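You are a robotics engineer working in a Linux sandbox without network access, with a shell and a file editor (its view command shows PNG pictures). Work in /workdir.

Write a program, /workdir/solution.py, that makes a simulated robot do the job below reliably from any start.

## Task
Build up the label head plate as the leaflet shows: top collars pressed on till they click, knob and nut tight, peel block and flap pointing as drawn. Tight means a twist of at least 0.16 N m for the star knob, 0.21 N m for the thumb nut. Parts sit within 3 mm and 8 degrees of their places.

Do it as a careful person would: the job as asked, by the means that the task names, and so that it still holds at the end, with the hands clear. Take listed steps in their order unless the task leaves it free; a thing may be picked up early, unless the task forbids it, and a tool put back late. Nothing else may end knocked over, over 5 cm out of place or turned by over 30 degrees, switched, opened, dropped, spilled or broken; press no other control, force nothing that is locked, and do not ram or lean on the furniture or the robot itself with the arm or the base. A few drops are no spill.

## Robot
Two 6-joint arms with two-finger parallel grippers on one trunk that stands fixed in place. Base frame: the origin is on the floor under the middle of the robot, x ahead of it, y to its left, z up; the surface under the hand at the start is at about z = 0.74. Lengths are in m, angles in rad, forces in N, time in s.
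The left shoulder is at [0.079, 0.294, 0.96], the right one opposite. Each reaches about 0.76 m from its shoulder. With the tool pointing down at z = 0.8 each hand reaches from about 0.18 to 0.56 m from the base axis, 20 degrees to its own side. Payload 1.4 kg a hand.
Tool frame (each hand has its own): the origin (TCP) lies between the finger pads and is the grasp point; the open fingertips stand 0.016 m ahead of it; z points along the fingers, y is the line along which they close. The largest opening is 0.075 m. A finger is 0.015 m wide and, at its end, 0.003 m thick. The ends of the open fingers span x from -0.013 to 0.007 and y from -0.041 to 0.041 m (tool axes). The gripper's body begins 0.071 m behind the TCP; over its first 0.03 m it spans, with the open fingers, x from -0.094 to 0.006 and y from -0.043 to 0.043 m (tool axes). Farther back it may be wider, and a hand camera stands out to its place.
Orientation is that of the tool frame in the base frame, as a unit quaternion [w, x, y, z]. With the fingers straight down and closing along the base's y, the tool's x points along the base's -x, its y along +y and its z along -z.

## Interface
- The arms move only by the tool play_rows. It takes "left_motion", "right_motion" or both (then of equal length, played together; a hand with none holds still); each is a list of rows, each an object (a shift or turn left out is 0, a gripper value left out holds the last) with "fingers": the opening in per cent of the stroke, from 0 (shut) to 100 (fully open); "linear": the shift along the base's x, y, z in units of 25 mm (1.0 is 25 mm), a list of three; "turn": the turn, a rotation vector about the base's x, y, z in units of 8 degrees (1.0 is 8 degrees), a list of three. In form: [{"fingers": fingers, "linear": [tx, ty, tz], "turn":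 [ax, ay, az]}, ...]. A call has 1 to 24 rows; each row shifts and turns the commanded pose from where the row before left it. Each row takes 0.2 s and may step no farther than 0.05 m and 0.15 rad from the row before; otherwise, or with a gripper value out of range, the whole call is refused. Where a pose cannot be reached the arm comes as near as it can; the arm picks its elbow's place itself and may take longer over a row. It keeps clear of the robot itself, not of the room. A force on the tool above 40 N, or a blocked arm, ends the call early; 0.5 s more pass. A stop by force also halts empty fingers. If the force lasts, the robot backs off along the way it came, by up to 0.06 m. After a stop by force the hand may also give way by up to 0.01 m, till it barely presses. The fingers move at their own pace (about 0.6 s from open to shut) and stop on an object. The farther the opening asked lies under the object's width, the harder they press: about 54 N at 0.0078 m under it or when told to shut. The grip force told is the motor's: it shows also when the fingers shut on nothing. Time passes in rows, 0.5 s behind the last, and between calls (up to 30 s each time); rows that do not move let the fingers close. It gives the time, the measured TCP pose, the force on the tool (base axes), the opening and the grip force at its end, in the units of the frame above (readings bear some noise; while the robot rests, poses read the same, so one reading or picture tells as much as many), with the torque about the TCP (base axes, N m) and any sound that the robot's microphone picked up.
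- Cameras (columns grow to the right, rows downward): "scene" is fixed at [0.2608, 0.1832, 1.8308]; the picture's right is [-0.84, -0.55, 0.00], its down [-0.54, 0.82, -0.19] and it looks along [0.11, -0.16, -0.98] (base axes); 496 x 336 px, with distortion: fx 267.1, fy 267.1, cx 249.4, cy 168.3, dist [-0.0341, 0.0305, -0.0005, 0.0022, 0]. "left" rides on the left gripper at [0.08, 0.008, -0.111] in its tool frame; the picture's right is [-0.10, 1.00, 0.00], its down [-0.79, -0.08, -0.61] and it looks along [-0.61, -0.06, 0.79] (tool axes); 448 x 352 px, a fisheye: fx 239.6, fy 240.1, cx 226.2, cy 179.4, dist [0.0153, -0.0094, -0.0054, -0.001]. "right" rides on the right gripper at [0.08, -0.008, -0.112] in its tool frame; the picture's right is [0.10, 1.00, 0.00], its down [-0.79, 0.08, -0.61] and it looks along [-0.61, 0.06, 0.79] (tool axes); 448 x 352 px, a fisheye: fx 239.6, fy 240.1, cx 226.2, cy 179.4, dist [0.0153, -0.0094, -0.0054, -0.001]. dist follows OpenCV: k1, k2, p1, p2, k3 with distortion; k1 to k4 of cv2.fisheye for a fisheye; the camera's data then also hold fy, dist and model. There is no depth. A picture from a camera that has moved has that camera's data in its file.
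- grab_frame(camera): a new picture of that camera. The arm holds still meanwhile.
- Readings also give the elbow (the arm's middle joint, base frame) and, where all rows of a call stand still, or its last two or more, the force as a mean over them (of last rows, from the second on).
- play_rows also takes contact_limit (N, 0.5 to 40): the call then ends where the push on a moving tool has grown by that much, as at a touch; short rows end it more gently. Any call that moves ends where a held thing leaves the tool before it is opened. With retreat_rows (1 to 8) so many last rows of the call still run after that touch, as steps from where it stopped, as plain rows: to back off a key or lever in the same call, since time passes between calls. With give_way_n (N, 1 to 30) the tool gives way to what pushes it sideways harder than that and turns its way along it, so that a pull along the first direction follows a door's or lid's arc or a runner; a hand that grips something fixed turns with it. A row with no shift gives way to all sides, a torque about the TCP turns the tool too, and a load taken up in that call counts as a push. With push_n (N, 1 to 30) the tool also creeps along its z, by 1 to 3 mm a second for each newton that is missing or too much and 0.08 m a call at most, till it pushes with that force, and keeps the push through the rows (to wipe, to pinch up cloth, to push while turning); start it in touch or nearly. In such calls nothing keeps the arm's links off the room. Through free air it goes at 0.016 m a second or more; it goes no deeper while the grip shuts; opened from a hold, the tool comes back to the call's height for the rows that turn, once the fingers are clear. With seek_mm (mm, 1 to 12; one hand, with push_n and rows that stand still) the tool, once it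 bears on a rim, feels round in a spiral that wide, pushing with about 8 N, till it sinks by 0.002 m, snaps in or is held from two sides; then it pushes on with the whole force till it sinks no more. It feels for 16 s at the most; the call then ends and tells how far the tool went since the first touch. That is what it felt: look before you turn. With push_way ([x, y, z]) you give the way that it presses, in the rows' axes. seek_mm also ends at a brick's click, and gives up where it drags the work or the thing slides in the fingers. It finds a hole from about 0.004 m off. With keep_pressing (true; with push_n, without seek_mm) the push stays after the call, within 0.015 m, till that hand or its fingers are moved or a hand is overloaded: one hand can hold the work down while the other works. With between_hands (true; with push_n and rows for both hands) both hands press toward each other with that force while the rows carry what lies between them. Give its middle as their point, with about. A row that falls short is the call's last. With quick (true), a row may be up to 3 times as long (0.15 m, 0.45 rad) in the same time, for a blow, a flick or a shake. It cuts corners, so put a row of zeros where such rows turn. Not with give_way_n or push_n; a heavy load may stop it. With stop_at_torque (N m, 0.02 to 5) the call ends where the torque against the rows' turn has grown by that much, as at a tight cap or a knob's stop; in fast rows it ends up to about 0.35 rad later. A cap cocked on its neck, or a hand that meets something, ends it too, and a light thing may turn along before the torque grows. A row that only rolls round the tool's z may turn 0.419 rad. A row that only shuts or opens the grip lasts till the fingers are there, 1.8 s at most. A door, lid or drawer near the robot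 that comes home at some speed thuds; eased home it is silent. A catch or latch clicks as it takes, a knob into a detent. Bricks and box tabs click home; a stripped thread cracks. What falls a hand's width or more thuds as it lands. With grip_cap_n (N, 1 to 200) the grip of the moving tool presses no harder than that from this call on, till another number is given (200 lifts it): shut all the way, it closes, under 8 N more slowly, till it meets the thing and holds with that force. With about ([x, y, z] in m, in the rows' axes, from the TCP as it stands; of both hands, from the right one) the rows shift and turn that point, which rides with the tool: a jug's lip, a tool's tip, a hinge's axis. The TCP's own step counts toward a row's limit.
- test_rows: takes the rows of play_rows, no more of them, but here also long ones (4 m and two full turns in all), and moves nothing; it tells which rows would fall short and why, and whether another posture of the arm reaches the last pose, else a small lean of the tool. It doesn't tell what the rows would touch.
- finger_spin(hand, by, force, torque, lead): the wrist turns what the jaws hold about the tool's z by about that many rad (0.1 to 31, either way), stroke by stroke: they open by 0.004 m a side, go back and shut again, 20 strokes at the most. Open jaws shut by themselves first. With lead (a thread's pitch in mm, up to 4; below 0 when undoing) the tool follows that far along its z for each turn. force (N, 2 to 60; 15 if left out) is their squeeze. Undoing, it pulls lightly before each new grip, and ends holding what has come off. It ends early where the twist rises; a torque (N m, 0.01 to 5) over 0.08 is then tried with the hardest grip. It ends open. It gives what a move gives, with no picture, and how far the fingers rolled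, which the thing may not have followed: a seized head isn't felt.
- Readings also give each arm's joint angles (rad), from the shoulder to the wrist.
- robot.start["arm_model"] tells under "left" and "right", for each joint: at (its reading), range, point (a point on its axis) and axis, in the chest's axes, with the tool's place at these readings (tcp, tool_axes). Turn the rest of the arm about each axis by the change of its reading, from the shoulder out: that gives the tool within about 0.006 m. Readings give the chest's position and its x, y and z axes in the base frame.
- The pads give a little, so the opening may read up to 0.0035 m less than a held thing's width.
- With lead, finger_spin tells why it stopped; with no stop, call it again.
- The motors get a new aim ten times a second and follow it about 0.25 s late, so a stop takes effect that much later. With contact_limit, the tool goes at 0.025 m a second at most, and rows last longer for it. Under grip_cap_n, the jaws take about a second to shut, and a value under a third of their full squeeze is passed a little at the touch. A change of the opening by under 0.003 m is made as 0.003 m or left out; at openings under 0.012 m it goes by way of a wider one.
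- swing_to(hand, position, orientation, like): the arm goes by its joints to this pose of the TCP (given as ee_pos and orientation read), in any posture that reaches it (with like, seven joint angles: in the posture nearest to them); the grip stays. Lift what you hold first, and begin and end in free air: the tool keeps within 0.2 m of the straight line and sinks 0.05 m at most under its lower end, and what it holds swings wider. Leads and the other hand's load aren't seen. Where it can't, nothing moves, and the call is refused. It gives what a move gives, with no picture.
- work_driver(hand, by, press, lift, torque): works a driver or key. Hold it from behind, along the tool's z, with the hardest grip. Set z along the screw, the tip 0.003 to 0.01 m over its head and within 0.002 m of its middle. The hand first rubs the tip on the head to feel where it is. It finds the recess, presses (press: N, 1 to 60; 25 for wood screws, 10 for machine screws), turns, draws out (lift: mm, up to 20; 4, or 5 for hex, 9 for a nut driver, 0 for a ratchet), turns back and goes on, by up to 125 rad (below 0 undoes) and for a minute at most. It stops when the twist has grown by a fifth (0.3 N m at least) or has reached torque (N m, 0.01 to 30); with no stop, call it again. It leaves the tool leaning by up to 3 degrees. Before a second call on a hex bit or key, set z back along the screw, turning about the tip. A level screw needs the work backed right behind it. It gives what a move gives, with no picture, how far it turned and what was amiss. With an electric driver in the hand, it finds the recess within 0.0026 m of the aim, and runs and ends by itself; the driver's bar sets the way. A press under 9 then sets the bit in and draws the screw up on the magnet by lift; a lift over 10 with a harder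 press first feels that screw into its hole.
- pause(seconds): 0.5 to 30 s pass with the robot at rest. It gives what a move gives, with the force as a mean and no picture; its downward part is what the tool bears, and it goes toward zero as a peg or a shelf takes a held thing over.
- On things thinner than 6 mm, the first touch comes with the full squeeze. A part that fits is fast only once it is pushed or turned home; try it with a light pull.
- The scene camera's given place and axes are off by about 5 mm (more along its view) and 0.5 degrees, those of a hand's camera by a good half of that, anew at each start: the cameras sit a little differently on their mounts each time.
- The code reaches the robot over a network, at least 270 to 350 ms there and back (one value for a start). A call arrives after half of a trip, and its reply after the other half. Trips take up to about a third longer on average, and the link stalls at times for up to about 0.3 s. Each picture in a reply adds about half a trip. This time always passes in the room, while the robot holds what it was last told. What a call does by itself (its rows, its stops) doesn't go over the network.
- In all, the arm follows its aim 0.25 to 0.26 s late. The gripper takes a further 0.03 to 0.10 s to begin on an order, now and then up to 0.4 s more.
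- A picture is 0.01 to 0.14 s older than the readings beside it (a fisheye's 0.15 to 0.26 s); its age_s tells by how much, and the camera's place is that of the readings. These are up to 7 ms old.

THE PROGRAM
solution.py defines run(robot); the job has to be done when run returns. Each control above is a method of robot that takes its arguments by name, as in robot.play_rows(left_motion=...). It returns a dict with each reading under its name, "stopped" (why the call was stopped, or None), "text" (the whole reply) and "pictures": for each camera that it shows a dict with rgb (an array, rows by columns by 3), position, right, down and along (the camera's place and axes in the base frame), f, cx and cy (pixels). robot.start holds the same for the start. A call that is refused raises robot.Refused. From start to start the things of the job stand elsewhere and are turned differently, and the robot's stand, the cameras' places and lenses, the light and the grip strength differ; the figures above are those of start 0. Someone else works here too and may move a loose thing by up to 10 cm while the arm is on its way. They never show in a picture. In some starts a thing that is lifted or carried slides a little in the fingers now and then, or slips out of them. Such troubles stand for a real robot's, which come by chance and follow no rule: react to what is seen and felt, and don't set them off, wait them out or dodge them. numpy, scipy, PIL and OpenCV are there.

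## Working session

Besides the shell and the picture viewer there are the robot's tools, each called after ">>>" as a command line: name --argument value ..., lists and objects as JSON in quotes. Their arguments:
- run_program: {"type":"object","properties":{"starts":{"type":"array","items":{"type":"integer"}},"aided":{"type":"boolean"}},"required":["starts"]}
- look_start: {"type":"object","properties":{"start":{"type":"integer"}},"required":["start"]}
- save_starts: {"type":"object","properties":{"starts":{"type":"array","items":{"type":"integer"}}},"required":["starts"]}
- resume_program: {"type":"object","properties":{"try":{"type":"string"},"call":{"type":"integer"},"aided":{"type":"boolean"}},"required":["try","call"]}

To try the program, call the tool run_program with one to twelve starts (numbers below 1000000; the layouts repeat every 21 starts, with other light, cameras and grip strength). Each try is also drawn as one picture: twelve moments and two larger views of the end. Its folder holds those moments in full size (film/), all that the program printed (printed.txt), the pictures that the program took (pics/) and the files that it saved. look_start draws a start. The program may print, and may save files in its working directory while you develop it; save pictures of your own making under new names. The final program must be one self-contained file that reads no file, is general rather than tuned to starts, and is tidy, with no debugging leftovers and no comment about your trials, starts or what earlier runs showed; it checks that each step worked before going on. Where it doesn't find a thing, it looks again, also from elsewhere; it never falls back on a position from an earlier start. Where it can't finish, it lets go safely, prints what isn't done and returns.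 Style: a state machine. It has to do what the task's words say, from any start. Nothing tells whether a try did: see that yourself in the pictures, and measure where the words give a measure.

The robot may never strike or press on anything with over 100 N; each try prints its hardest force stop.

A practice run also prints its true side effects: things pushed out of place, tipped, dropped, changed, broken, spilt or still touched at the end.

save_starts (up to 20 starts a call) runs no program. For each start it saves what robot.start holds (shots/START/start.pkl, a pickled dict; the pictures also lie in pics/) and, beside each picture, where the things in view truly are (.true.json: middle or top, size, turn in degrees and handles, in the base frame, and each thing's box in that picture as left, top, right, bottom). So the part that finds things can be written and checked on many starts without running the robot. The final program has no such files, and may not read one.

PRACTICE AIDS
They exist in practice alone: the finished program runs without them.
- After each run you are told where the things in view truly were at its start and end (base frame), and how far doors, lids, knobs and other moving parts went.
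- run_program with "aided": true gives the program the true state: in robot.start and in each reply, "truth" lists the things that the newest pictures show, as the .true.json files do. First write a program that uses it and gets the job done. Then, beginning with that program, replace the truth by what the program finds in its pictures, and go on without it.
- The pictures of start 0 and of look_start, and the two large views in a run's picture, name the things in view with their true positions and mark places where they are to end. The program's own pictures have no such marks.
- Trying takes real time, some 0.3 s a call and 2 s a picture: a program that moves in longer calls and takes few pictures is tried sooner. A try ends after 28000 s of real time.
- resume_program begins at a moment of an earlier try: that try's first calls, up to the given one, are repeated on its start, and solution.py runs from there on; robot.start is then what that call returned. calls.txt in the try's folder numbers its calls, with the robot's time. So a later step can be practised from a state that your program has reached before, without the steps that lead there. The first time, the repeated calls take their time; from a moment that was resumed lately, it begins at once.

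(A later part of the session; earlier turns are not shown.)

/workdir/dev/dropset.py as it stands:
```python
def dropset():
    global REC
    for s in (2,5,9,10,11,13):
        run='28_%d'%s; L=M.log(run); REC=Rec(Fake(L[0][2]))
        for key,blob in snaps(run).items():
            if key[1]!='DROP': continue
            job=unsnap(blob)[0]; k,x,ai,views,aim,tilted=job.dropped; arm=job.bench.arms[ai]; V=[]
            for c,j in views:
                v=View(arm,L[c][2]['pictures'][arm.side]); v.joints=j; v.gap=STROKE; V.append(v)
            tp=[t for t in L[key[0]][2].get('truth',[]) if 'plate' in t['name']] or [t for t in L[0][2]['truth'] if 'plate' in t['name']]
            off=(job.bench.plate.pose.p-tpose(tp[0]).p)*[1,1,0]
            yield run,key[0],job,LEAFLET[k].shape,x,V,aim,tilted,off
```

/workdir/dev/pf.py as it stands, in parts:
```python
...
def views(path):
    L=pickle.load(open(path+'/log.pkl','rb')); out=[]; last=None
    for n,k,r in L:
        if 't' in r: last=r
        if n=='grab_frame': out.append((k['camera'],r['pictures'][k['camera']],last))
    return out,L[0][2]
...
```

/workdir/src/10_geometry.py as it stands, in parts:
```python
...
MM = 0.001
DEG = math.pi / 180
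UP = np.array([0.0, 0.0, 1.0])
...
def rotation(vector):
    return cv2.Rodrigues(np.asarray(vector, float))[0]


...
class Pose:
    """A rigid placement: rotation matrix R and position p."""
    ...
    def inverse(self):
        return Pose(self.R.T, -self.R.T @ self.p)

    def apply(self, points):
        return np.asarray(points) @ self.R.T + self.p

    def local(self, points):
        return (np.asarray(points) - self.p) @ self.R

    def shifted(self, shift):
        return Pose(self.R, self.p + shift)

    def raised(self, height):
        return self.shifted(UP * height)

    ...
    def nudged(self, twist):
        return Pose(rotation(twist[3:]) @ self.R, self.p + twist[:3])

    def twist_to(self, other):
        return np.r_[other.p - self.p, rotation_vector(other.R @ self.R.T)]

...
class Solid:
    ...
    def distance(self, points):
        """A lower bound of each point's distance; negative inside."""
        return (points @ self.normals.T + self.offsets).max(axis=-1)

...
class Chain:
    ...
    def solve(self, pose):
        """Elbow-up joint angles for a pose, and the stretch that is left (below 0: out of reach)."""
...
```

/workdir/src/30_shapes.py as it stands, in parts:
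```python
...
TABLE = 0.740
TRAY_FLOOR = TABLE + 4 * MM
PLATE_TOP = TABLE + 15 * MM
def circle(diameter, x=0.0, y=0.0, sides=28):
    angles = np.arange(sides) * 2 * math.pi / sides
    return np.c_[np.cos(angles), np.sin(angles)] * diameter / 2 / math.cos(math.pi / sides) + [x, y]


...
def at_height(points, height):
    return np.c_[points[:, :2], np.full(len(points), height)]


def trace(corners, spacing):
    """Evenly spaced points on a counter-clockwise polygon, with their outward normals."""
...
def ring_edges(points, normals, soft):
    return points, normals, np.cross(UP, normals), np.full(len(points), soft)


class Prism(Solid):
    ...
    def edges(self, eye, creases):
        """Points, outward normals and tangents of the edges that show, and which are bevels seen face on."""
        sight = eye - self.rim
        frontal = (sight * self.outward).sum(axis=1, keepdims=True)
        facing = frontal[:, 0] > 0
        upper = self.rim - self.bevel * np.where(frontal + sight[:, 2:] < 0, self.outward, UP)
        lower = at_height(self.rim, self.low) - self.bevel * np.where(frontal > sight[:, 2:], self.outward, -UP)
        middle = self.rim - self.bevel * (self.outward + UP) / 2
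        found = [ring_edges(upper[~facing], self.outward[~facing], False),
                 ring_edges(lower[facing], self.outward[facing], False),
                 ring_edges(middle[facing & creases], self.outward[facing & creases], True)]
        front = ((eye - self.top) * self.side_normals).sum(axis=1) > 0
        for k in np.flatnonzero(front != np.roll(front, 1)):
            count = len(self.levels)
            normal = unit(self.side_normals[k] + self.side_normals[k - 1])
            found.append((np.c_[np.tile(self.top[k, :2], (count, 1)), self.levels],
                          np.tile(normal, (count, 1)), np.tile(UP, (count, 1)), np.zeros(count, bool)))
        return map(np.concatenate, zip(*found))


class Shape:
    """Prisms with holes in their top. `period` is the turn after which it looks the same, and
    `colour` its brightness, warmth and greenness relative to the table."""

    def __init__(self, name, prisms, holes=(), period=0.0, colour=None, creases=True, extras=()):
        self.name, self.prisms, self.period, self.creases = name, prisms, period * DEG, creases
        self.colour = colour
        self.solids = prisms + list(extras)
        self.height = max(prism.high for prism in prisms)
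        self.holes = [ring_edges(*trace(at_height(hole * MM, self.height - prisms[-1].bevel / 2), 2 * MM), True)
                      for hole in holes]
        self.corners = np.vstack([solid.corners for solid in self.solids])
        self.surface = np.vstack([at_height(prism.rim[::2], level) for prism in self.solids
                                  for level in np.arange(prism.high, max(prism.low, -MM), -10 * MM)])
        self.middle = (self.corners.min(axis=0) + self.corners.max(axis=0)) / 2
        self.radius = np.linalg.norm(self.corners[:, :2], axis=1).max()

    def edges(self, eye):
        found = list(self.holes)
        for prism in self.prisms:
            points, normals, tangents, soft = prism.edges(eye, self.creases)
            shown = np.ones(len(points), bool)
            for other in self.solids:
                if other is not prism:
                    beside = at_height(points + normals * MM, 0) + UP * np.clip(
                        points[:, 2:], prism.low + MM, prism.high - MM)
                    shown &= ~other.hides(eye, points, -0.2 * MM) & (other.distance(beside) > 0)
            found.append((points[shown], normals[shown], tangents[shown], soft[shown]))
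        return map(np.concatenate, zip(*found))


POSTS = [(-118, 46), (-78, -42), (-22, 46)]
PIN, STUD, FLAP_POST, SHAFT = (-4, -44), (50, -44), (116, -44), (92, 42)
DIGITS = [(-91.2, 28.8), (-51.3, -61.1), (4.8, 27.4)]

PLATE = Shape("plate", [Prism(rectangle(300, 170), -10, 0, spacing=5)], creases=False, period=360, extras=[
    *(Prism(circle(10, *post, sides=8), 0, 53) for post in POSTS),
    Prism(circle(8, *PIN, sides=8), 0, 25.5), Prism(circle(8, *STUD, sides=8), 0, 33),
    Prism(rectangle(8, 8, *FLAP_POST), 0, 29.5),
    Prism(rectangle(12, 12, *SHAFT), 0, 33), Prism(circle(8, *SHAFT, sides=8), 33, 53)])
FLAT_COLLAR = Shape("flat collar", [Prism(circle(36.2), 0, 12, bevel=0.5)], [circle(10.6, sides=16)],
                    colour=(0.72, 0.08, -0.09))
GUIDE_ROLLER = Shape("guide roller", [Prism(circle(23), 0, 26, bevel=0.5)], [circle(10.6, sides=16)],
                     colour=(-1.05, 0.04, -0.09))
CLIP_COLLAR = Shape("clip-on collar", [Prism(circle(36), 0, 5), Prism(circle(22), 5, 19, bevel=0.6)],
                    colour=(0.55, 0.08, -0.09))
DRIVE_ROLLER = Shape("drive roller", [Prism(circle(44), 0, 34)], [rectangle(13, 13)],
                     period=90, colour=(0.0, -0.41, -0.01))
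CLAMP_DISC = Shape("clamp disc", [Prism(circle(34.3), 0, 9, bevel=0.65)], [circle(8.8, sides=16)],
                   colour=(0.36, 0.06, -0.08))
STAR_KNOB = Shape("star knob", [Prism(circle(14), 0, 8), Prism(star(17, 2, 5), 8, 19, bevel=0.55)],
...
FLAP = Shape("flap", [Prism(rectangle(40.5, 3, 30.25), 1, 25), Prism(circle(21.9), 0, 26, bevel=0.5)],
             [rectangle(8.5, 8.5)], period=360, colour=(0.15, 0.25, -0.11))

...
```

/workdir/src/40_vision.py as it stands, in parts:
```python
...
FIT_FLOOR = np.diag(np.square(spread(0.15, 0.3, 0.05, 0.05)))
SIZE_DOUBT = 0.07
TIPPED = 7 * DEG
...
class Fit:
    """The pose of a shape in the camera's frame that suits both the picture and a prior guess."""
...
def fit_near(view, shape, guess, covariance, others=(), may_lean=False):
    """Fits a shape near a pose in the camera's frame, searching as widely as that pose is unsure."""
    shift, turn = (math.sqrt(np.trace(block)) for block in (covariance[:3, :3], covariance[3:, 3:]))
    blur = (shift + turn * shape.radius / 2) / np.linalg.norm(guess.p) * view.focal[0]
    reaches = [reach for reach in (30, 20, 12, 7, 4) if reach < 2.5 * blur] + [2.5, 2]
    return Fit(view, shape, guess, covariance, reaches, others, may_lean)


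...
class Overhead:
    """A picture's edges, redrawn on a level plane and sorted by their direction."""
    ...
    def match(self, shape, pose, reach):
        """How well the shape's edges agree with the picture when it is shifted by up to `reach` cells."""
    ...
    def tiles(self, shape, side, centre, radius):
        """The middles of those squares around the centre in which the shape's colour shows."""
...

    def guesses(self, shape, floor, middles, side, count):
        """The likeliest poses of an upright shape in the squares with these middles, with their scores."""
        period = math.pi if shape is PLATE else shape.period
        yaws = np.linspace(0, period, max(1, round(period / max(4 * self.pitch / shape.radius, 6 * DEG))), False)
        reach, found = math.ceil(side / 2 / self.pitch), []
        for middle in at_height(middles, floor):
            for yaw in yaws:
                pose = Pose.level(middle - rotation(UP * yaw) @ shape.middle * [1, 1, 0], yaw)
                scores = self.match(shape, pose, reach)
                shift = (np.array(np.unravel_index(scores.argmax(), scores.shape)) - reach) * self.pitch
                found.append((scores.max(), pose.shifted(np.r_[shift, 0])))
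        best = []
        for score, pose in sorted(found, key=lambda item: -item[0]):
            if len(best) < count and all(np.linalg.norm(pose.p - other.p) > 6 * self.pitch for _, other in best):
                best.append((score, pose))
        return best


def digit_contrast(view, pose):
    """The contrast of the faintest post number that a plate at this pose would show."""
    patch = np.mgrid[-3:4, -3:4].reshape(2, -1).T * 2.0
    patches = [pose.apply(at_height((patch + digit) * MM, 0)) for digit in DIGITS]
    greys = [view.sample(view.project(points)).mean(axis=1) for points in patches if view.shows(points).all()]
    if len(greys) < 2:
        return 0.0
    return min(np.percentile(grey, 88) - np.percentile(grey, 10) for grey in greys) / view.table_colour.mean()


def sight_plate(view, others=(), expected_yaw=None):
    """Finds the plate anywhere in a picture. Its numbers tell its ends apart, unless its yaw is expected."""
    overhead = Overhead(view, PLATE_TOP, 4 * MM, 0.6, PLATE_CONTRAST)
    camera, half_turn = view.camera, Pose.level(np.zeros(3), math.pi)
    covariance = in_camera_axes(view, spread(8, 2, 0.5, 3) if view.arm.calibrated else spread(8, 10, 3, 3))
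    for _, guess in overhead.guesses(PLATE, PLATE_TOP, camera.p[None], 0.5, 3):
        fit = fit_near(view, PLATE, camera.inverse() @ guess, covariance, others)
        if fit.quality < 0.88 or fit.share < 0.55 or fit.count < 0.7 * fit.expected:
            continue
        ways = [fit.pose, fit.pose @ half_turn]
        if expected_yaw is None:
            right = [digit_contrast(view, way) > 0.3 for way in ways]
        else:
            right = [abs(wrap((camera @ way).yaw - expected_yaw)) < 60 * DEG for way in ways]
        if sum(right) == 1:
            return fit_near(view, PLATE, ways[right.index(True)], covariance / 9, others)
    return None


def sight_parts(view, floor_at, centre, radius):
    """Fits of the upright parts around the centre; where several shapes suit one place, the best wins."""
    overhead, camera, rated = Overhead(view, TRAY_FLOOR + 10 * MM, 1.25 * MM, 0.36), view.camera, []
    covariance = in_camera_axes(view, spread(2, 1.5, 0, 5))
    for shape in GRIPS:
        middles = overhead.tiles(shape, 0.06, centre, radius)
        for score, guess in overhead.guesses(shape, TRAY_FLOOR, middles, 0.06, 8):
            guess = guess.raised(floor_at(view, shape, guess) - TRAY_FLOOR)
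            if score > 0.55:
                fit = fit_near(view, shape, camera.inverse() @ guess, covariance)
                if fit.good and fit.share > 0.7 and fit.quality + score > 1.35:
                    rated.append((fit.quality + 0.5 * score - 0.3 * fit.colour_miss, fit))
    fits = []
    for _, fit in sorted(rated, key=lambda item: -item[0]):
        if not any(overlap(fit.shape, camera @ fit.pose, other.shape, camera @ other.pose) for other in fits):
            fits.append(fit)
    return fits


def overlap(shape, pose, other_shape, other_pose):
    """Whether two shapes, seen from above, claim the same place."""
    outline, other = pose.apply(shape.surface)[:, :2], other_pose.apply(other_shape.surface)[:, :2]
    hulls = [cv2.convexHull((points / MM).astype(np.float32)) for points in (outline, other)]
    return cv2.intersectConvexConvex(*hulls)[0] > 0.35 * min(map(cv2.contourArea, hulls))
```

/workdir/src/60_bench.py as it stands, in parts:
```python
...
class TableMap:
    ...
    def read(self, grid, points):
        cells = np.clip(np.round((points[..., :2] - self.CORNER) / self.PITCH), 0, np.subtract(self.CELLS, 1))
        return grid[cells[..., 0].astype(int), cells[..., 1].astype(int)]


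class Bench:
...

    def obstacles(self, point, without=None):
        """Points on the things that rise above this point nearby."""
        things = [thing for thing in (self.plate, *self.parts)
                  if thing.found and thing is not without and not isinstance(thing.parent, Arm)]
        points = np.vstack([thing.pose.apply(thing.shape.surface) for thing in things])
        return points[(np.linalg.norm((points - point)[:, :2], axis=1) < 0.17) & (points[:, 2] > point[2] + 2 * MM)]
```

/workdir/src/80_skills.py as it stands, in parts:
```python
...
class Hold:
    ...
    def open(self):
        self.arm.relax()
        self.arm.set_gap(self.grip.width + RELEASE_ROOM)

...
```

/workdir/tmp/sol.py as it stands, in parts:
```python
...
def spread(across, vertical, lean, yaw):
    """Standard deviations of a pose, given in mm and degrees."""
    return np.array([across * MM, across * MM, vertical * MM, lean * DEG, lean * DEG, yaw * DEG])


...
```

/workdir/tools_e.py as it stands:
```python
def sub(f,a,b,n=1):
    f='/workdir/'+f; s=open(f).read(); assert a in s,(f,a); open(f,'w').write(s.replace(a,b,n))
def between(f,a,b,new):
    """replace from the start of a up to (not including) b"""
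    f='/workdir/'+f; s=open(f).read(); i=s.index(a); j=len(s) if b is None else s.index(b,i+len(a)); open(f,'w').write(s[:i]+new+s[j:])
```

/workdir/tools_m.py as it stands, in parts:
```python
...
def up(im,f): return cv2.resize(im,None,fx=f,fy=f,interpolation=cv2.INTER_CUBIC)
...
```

```bash
cd /workdir && python - <<'E'
from tools_e import *
between('src/30_shapes.py','''        sight = eye - self.rim
''','''        front = ((eye - self.top)''','''        found = []
        for level, way in ((self.high, UP), (self.low, -UP)):
            rim = at_height(self.rim, level)
            frontal, above = ((eye - rim) * self.outward).sum(axis=1), (eye - rim) @ way
            side, end, bevel = frontal > 0, above > 0, frontal + above > 0
            outline = rim - self.bevel * np.where((bevel != end)[:, None], self.outward, way)
            middle = rim - self.bevel * (self.outward + way) / 2
            found += [ring_edges(outline[side != end], self.outward[side != end], False),
                      ring_edges(middle[side & end & creases], self.outward[side & end & creases], True)]
''')
between('src/30_shapes.py','class Shape:','''        for prism in self.prisms:
            points, normals''','''class Shape:
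    """Prisms with holes through them, or only in their underside if `capped`. It looks the same after a turn
    by `period`, and upside down if `reversible`. `colour` is its brightness, warmth and greenness relative to
    the table."""

    def __init__(self, name, prisms, holes=(), period=0.0, colour=None, capped=False, reversible=False, extras=()):
        self.name, self.prisms, self.period, self.colour = name, prisms, period * DEG, colour
        self.reversible, self.oblong = reversible, period == 360
        self.solids = prisms + list(extras)
        self.height = max(prism.high for prism in prisms)
        self.top_holes, self.bottom_holes = (
            [ring_edges(*trace(at_height(hole * MM, level), 2 * MM), True) for hole in ends]
            for ends, level in ((() if capped else holes, self.height - prisms[-1].bevel / 2), (holes, 0.0)))
        self.corners = np.vstack([solid.corners for solid in self.solids])
        self.surface = np.vstack([at_height(prism.rim[::2], level) for prism in self.solids
                                  for level in np.arange(prism.high, max(prism.low, -MM), -10 * MM)])
        self.middle = (self.corners.min(axis=0) + self.corners.max(axis=0)) / 2
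        self.radius = np.linalg.norm(self.corners[:, :2], axis=1).max()

    def underside(self, pose):
        return pose.apply(self.corners)[:, 2].min()

    def lying(self, attitude, point):
        """The pose in which the shape, turned to this attitude, rests on the point."""
        pose = Pose(attitude, point - attitude @ self.middle)
        return pose.raised(point[2] - self.underside(pose))

    def attitudes(self):
        """A grid of the ways in which it may come to lie."""
        if self.oblong:
            angles = itertools.product(range(0, 360, round(0.6 / self.radius)), (-12, 0, 12),
                                       range(0, 180 if self.reversible else 360, 45))
        else:
            angles = [(yaw, 0, roll) for roll in range(0, 91 if self.reversible else 181, 18)
                      for yaw in np.linspace(0, 360, 1 + round(20 * math.sin(roll * DEG)), False)]
        return Rotation.from_euler("ZYX", list(angles), degrees=True).as_matrix()

    def edges(self, eye):
        found = self.top_holes * bool(eye[2] > self.height) + self.bottom_holes * bool(eye[2] < 0)
''')
sub('src/30_shapes.py','prism.edges(eye, self.creases)','prism.edges(eye, self is not PLATE)')
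sub('src/30_shapes.py','creases=False, period=360','period=360')
sub('src/30_shapes.py','colour=(0.72, 0.08, -0.09))','colour=(0.72, 0.08, -0.09), reversible=True)')
sub('src/30_shapes.py','colour=(-1.05, 0.04, -0.09))','colour=(-1.05, 0.04, -0.09), reversible=True)')
sub('src/30_shapes.py','colour=(0.55, 0.08, -0.09))','[circle(10.6, sides=16)], colour=(0.55, 0.08, -0.09), capped=True)')
sub('src/30_shapes.py','colour=(0.0, -0.41, -0.01))','colour=(0.0, -0.41, -0.01), reversible=True)')
sub('src/30_shapes.py','colour=(0.36, 0.06, -0.08))','colour=(0.36, 0.06, -0.08), reversible=True)')
sub('src/30_shapes.py','colour=(0.15, 0.25, -0.11))','colour=(0.15, 0.25, -0.11), reversible=True)')
between('src/40_vision.py','''    def guesses(self''','def digit_contrast','''    def guesses(self, shape, middles, side, count, attitudes=None):
        """The likeliest poses, with their scores, in the squares with these middles; upright ones by default."""
        if attitudes is None:
            period = math.pi if shape is PLATE else shape.period
            turns = max(1, round(period / max(4 * self.pitch / shape.radius, 6 * DEG)))
            attitudes = [rotation(UP * yaw) for yaw in np.linspace(0, period, turns, False)]
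        reach, found = math.ceil(side / 2 / self.pitch), []
        for middle, attitude in itertools.product(at_height(middles, TRAY_FLOOR), attitudes):
            pose = shape.lying(attitude, middle)
            scores = self.match(shape, pose, reach)
            shift = (np.array(np.unravel_index(scores.argmax(), scores.shape)) - reach) * self.pitch
            found.append((scores.max(), pose.shifted(np.r_[shift, 0])))
        best = []
        for score, pose in sorted(found, key=lambda item: -item[0]):
            if len(best) < count and all(np.linalg.norm(pose.p - other.p) > 6 * self.pitch
                                         or pose.R[:, 2] @ other.R[:, 2] < 0.85 for _, other in best):
                best.append((score, pose))
        return best


''')
sub('src/40_vision.py','overhead.guesses(PLATE, PLATE_TOP, camera.p[None], 0.5, 3)','overhead.guesses(PLATE, camera.p[None], 0.5, 3)')
sub('src/40_vision.py','camera.inverse() @ guess, covariance, others)','camera.inverse() @ guess.raised(PLATE_TOP - guess.p[2]), covariance, others)')
sub('src/40_vision.py','overhead.guesses(shape, TRAY_FLOOR, middles, 0.06, 8)','overhead.guesses(shape, middles, 0.06, 8)')
sub('src/40_vision.py','''def overlap(shape''','''def suspects(view, shape, centre, radius):
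    """Rough poses at which the shape may lie around the centre, whichever way up."""
    overhead = Overhead(view, TRAY_FLOOR + 10 * MM, 1.25 * MM, 0.36)
    middles = overhead.tiles(shape, 0.09, centre, radius)
    return [pose for score, pose in overhead.guesses(shape, middles, 0.09, 40, shape.attitudes()) if score > 0.5]


def fit_across(views, shape, pose, others):
    """Fits a shape, free to lean, to several pictures. Gives a rating of up to 1, and the pose."""
    covariance = np.diag(np.square(spread(5, 7, 9, 6)))
    for _ in range(2):
        ratings = []
        for view in views:
            camera = view.camera
            axes = np.kron(np.eye(2), camera.R)
            fit = fit_near(view, shape, camera.inverse() @ pose, axes.T @ (covariance + VIEW_DOUBT) @ axes, others, True)
            if fit.share > 0.45 and fit.count >= 12:
                ratings.append(fit.quality - 0.3 * max(0.0, fit.colour_miss - 0.7))
                if ratings[0] < 0.5:
                    return 0.0, pose
                information = axes @ np.linalg.solve(np.eye(6) + fit.information @ fit.doubt, fit.information) @ axes.T
                pose = pose.nudged(covariance @ np.linalg.solve(covariance + VIEW_DOUBT, pose.twist_to(camera @ fit.pose)))
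                covariance = np.linalg.inv(np.linalg.inv(covariance)
                                           + np.linalg.solve(np.eye(6) + information @ VIEW_DOUBT, information))
        if len(ratings) < min(2, len(views)):
            return 0.0, pose
        covariance = covariance + VIEW_DOUBT
    return np.mean(ratings), pose


def overlap(shape''')
sub('src/40_vision.py','SIZE_DOUBT = 0.07','VIEW_DOUBT = np.diag(np.square(spread(0.8, 0.8, 1, 1)))\nSIZE_DOUBT = 0.07')
sub('src/60_bench.py','''    def obstacles(self''','''    def strays(self, views, shape, centre, radius):
        """Ratings and poses, the best first, of what may be a part of this shape that is not accounted for."""
        known = [thing for thing in (self.plate, *self.parts) if thing.found]

        def unclaimed(pose):
            core = pose.apply(shape.middle + 0.5 * (shape.surface[::3] - shape.middle))
            inside = [solid.distance(thing.pose.local(core)) < 0 for thing in known for solid in thing.shape.solids]
            return np.any(inside, axis=0).mean() < 0.3

        rated = []
        for first in range(min(2, len(views))):
            for guess in filter(unclaimed, suspects(views[first], shape, centre, radius)):
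                near = [thing for thing in known if thing is self.plate or np.linalg.norm(thing.pose.p - guess.p) < 0.1]
                rated.append(fit_across(views[first:] + views[:first], shape, guess, near))
        return sorted(((rating, pose) for rating, pose in rated if rating > 0.5 and unclaimed(pose)
                       and TABLE - 5 * MM < shape.underside(pose) < PLATE_TOP + 55 * MM), key=lambda item: -item[0])

    def obstacles(self''')
E
cat > dev/t_stray.py <<'E'
os_=__import__('os'); exec(open('dev/lib.py').read()); exec(open('dev/dropset.py').read())
Fit.__init__=_fit
part=int(sys.argv[1]); only=sys.argv[2:]; res=[]
for n,(run,c,job,sh,x,V,aim,tilted,off) in enumerate(dropset()):
    if n%2!=part or len(V)<3 or (only and not any(o in sh.name or o=='%s_%d'%(run[3:],c) for o in only)): continue
    b=job.bench; t0=time.time(); R=b.strays(V[:3],sh,aim,0.1); tc=np.array(x['centre'])+off
    def d(p): return np.linalg.norm(p.apply(sh.middle)-tc)*1e3
    def le(p):
        a=p.lean/DEG; return min(abs(a-x['tilt']),abs(180-a-x['tilt']) if sh.reversible else 999)
    good=[r for r,p in R if d(p)<8 and le(p)<15]; bad=[(r,d(p),p.lean/DEG) for r,p in R if not(d(p)<8 and le(p)<15)]
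    ok=bool(good) and (not bad or good[0]>bad[0][0])
    print('OK ' if ok else 'BAD',run[3:],c,sh.name[:5],x['tilt'],'%.2f d%.1f l%.0f'%(good[0],*[(d(p),le(p)) for r,p in R if r==good[0]][0]) if good else '-','| %.2f d%.0f l%.0f'%bad[0] if bad else '','%.0fs'%(time.time()-t0),flush=True)
E
export OMP_NUM_THREADS=1 OPENBLAS_NUM_THREADS=1; python dev/t_stray.py 0 > tmp/s0.txt 2>&1 & python dev/t_stray.py 1 > tmp/s1.txt 2>&1; wait; cat tmp/s0.txt tmp/s1.txt | sort -k4,4 -k5,5n
```

```text
OK  13 352 clamp 0 0.74 d3.1 l11 | 0.64 d59 l96 6s
BAD 2 372 clamp 180 - | 0.77 d63 l74 6s
BAD 13 407 clip- 0 0.80 d2.8 l2 | 0.86 d67 l18 7s
OK  11 137 clip- 0 0.77 d1.9 l3  7s
OK  2 168 clip- 0 0.84 d2.8 l2 | 0.63 d7 l24 8s
OK  2 441 clip- 0 0.90 d3.4 l1 | 0.51 d5 l47 8s
OK  5 134 clip- 0 0.78 d1.6 l2  7s
OK  9 143 clip- 0 0.80 d1.1 l2 | 0.53 d118 l34 7s
OK  13 131 clip- 20 0.90 d1.9 l3 | 0.76 d12 l178 7s
OK  9 381 clip- 95 0.90 d1.8 l1 | 0.58 d128 l47 7s
OK  10 429 clip- 117 0.89 d2.6 l3 | 0.54 d5 l159 7s
OK  5 393 clip- 118 0.92 d2.5 l3 | 0.56 d2 l94 6s
OK  10 146 clip- 180 0.97 d1.8 l6 | 0.86 d3 l160 8s
OK  11 287 drive 0 0.93 d2.0 l1  7s
OK  13 291 drive 0 0.99 d2.1 l0  7s
OK  10 307 drive 90 0.86 d2.6 l1  5s
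OK  2 315 drive 90 0.99 d2.7 l0  5s
OK  5 292 drive 90 0.95 d2.0 l0  5s
OK  9 284 drive 90 0.97 d3.5 l0 | 0.52 d16 l80 7s
OK  11 226 flap 0 0.98 d0.8 l2 | 0.71 d5 l19 6s
BAD 10 242 flap 45 - | 0.65 d8 l70 7s
OK  13 227 flap 90 0.84 d2.9 l4  6s
OK  2 256 flap 90 0.88 d1.2 l0 | 0.62 d2 l113 6s
OK  5 230 flap 90 0.83 d1.9 l2  7s
OK  9 227 flap 90 0.83 d5.2 l1  6s
OK  2 342 flat  0 0.90 d1.3 l5 | 0.80 d3 l23 9s
OK  9 313 flat  20 0.95 d1.6 l1 | 0.68 d2 l140 7s
OK  13 320 flat  25 0.95 d1.9 l0 | 0.70 d99 l19 8s
OK  10 337 flat  34 0.95 d0.3 l2 | 0.82 d1 l14 7s
OK  5 322 flat  90 0.93 d1.5 l0 | 0.57 d2 l48 6s
OK  11 318 flat  180 0.88 d1.3 l2 | 0.82 d1 l16 8s
BAD 10 460 guide 0 0.83 d2.4 l1 | 0.87 d109 l89 4s
BAD 9 355 guide 0 -  4s
OK  11 109 guide 0 0.97 d2.5 l1 | 0.55 d5 l31 4s
OK  11 346 guide 0 0.92 d2.9 l1  3s
OK  13 104 guide 0 0.90 d1.6 l0 | 0.67 d5 l21 3s
OK  13 380 guide 0 0.55 d5.9 l2  5s
OK  2 406 guide 0 0.97 d1.5 l0 | 0.64 d4 l26 4s
OK  2 474 guide 0 0.95 d2.3 l0 | 0.61 d2 l24 3s
OK  5 106 guide 0 0.94 d1.6 l0  3s
OK  9 411 guide 0 0.95 d1.7 l0 | 0.59 d5 l18 4s
BAD 11 409 guide 90 0.55 d3.6 l5 | 0.88 d111 l1 4s
OK  10 115 guide 90 0.86 d3.5 l2 | 0.56 d10 l77 4s
OK  10 374 guide 90 0.85 d3.9 l3 | 0.62 d10 l76 4s
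OK  13 432 guide 90 0.80 d2.1 l1 | 0.58 d2 l72 5s
OK  5 356 guide 90 0.71 d1.3 l1  2s
OK  9 106 guide 90 0.80 d4.7 l2 | 0.63 d7 l63 5s
OK  2 127 guide 180 0.99 d5.4 l1  5s
OK  9 259 peel  5 0.70 d3.6 l1 | 0.65 d3 l173 16s
OK  13 259 peel  6 0.87 d1.6 l0 | 0.79 d1 l175 17s
OK  10 276 peel  90 0.81 d1.4 l1 | 0.54 d109 l69 13s
OK  11 259 peel  90 0.88 d0.6 l5 | 0.82 d5 l106 16s
OK  2 287 peel  90 0.99 d3.2 l11 | 0.74 d39 l101 17s
OK  5 263 peel  90 0.86 d0.9 l0 | 0.79 d9 l102 14s
BAD 5 165 star  0 - | 0.64 d3 l32 5s
OK  13 165 star  0 0.86 d2.4 l1 | 0.69 d2 l26 5s
OK  9 171 star  0 0.86 d4.6 l1 | 0.69 d9 l180 6s
OK  10 181 star  33 0.82 d1.5 l3 | 0.68 d5 l14 7s
BAD 11 167 star  148 0.60 d1.7 l4 | 0.80 d9 l29 6s
OK  2 198 star  180 0.75 d3.6 l8 | 0.66 d3 l164 6s
BAD 10 211 thumb 0 -  3s
BAD 11 195 thumb 0 - | 0.57 d5 l78 4s
OK  9 199 thumb 0 0.81 d4.2 l0 | 0.69 d6 l42 6s
OK  5 196 thumb 90 0.88 d1.3 l0 | 0.62 d3 l47 6s
BAD 13 196 thumb 155 0.63 d3.2 l8 | 0.87 d6 l24 7s
BAD 2 225 thumb 156 0.59 d6.9 l3 | 0.81 d7 l26 6s
```

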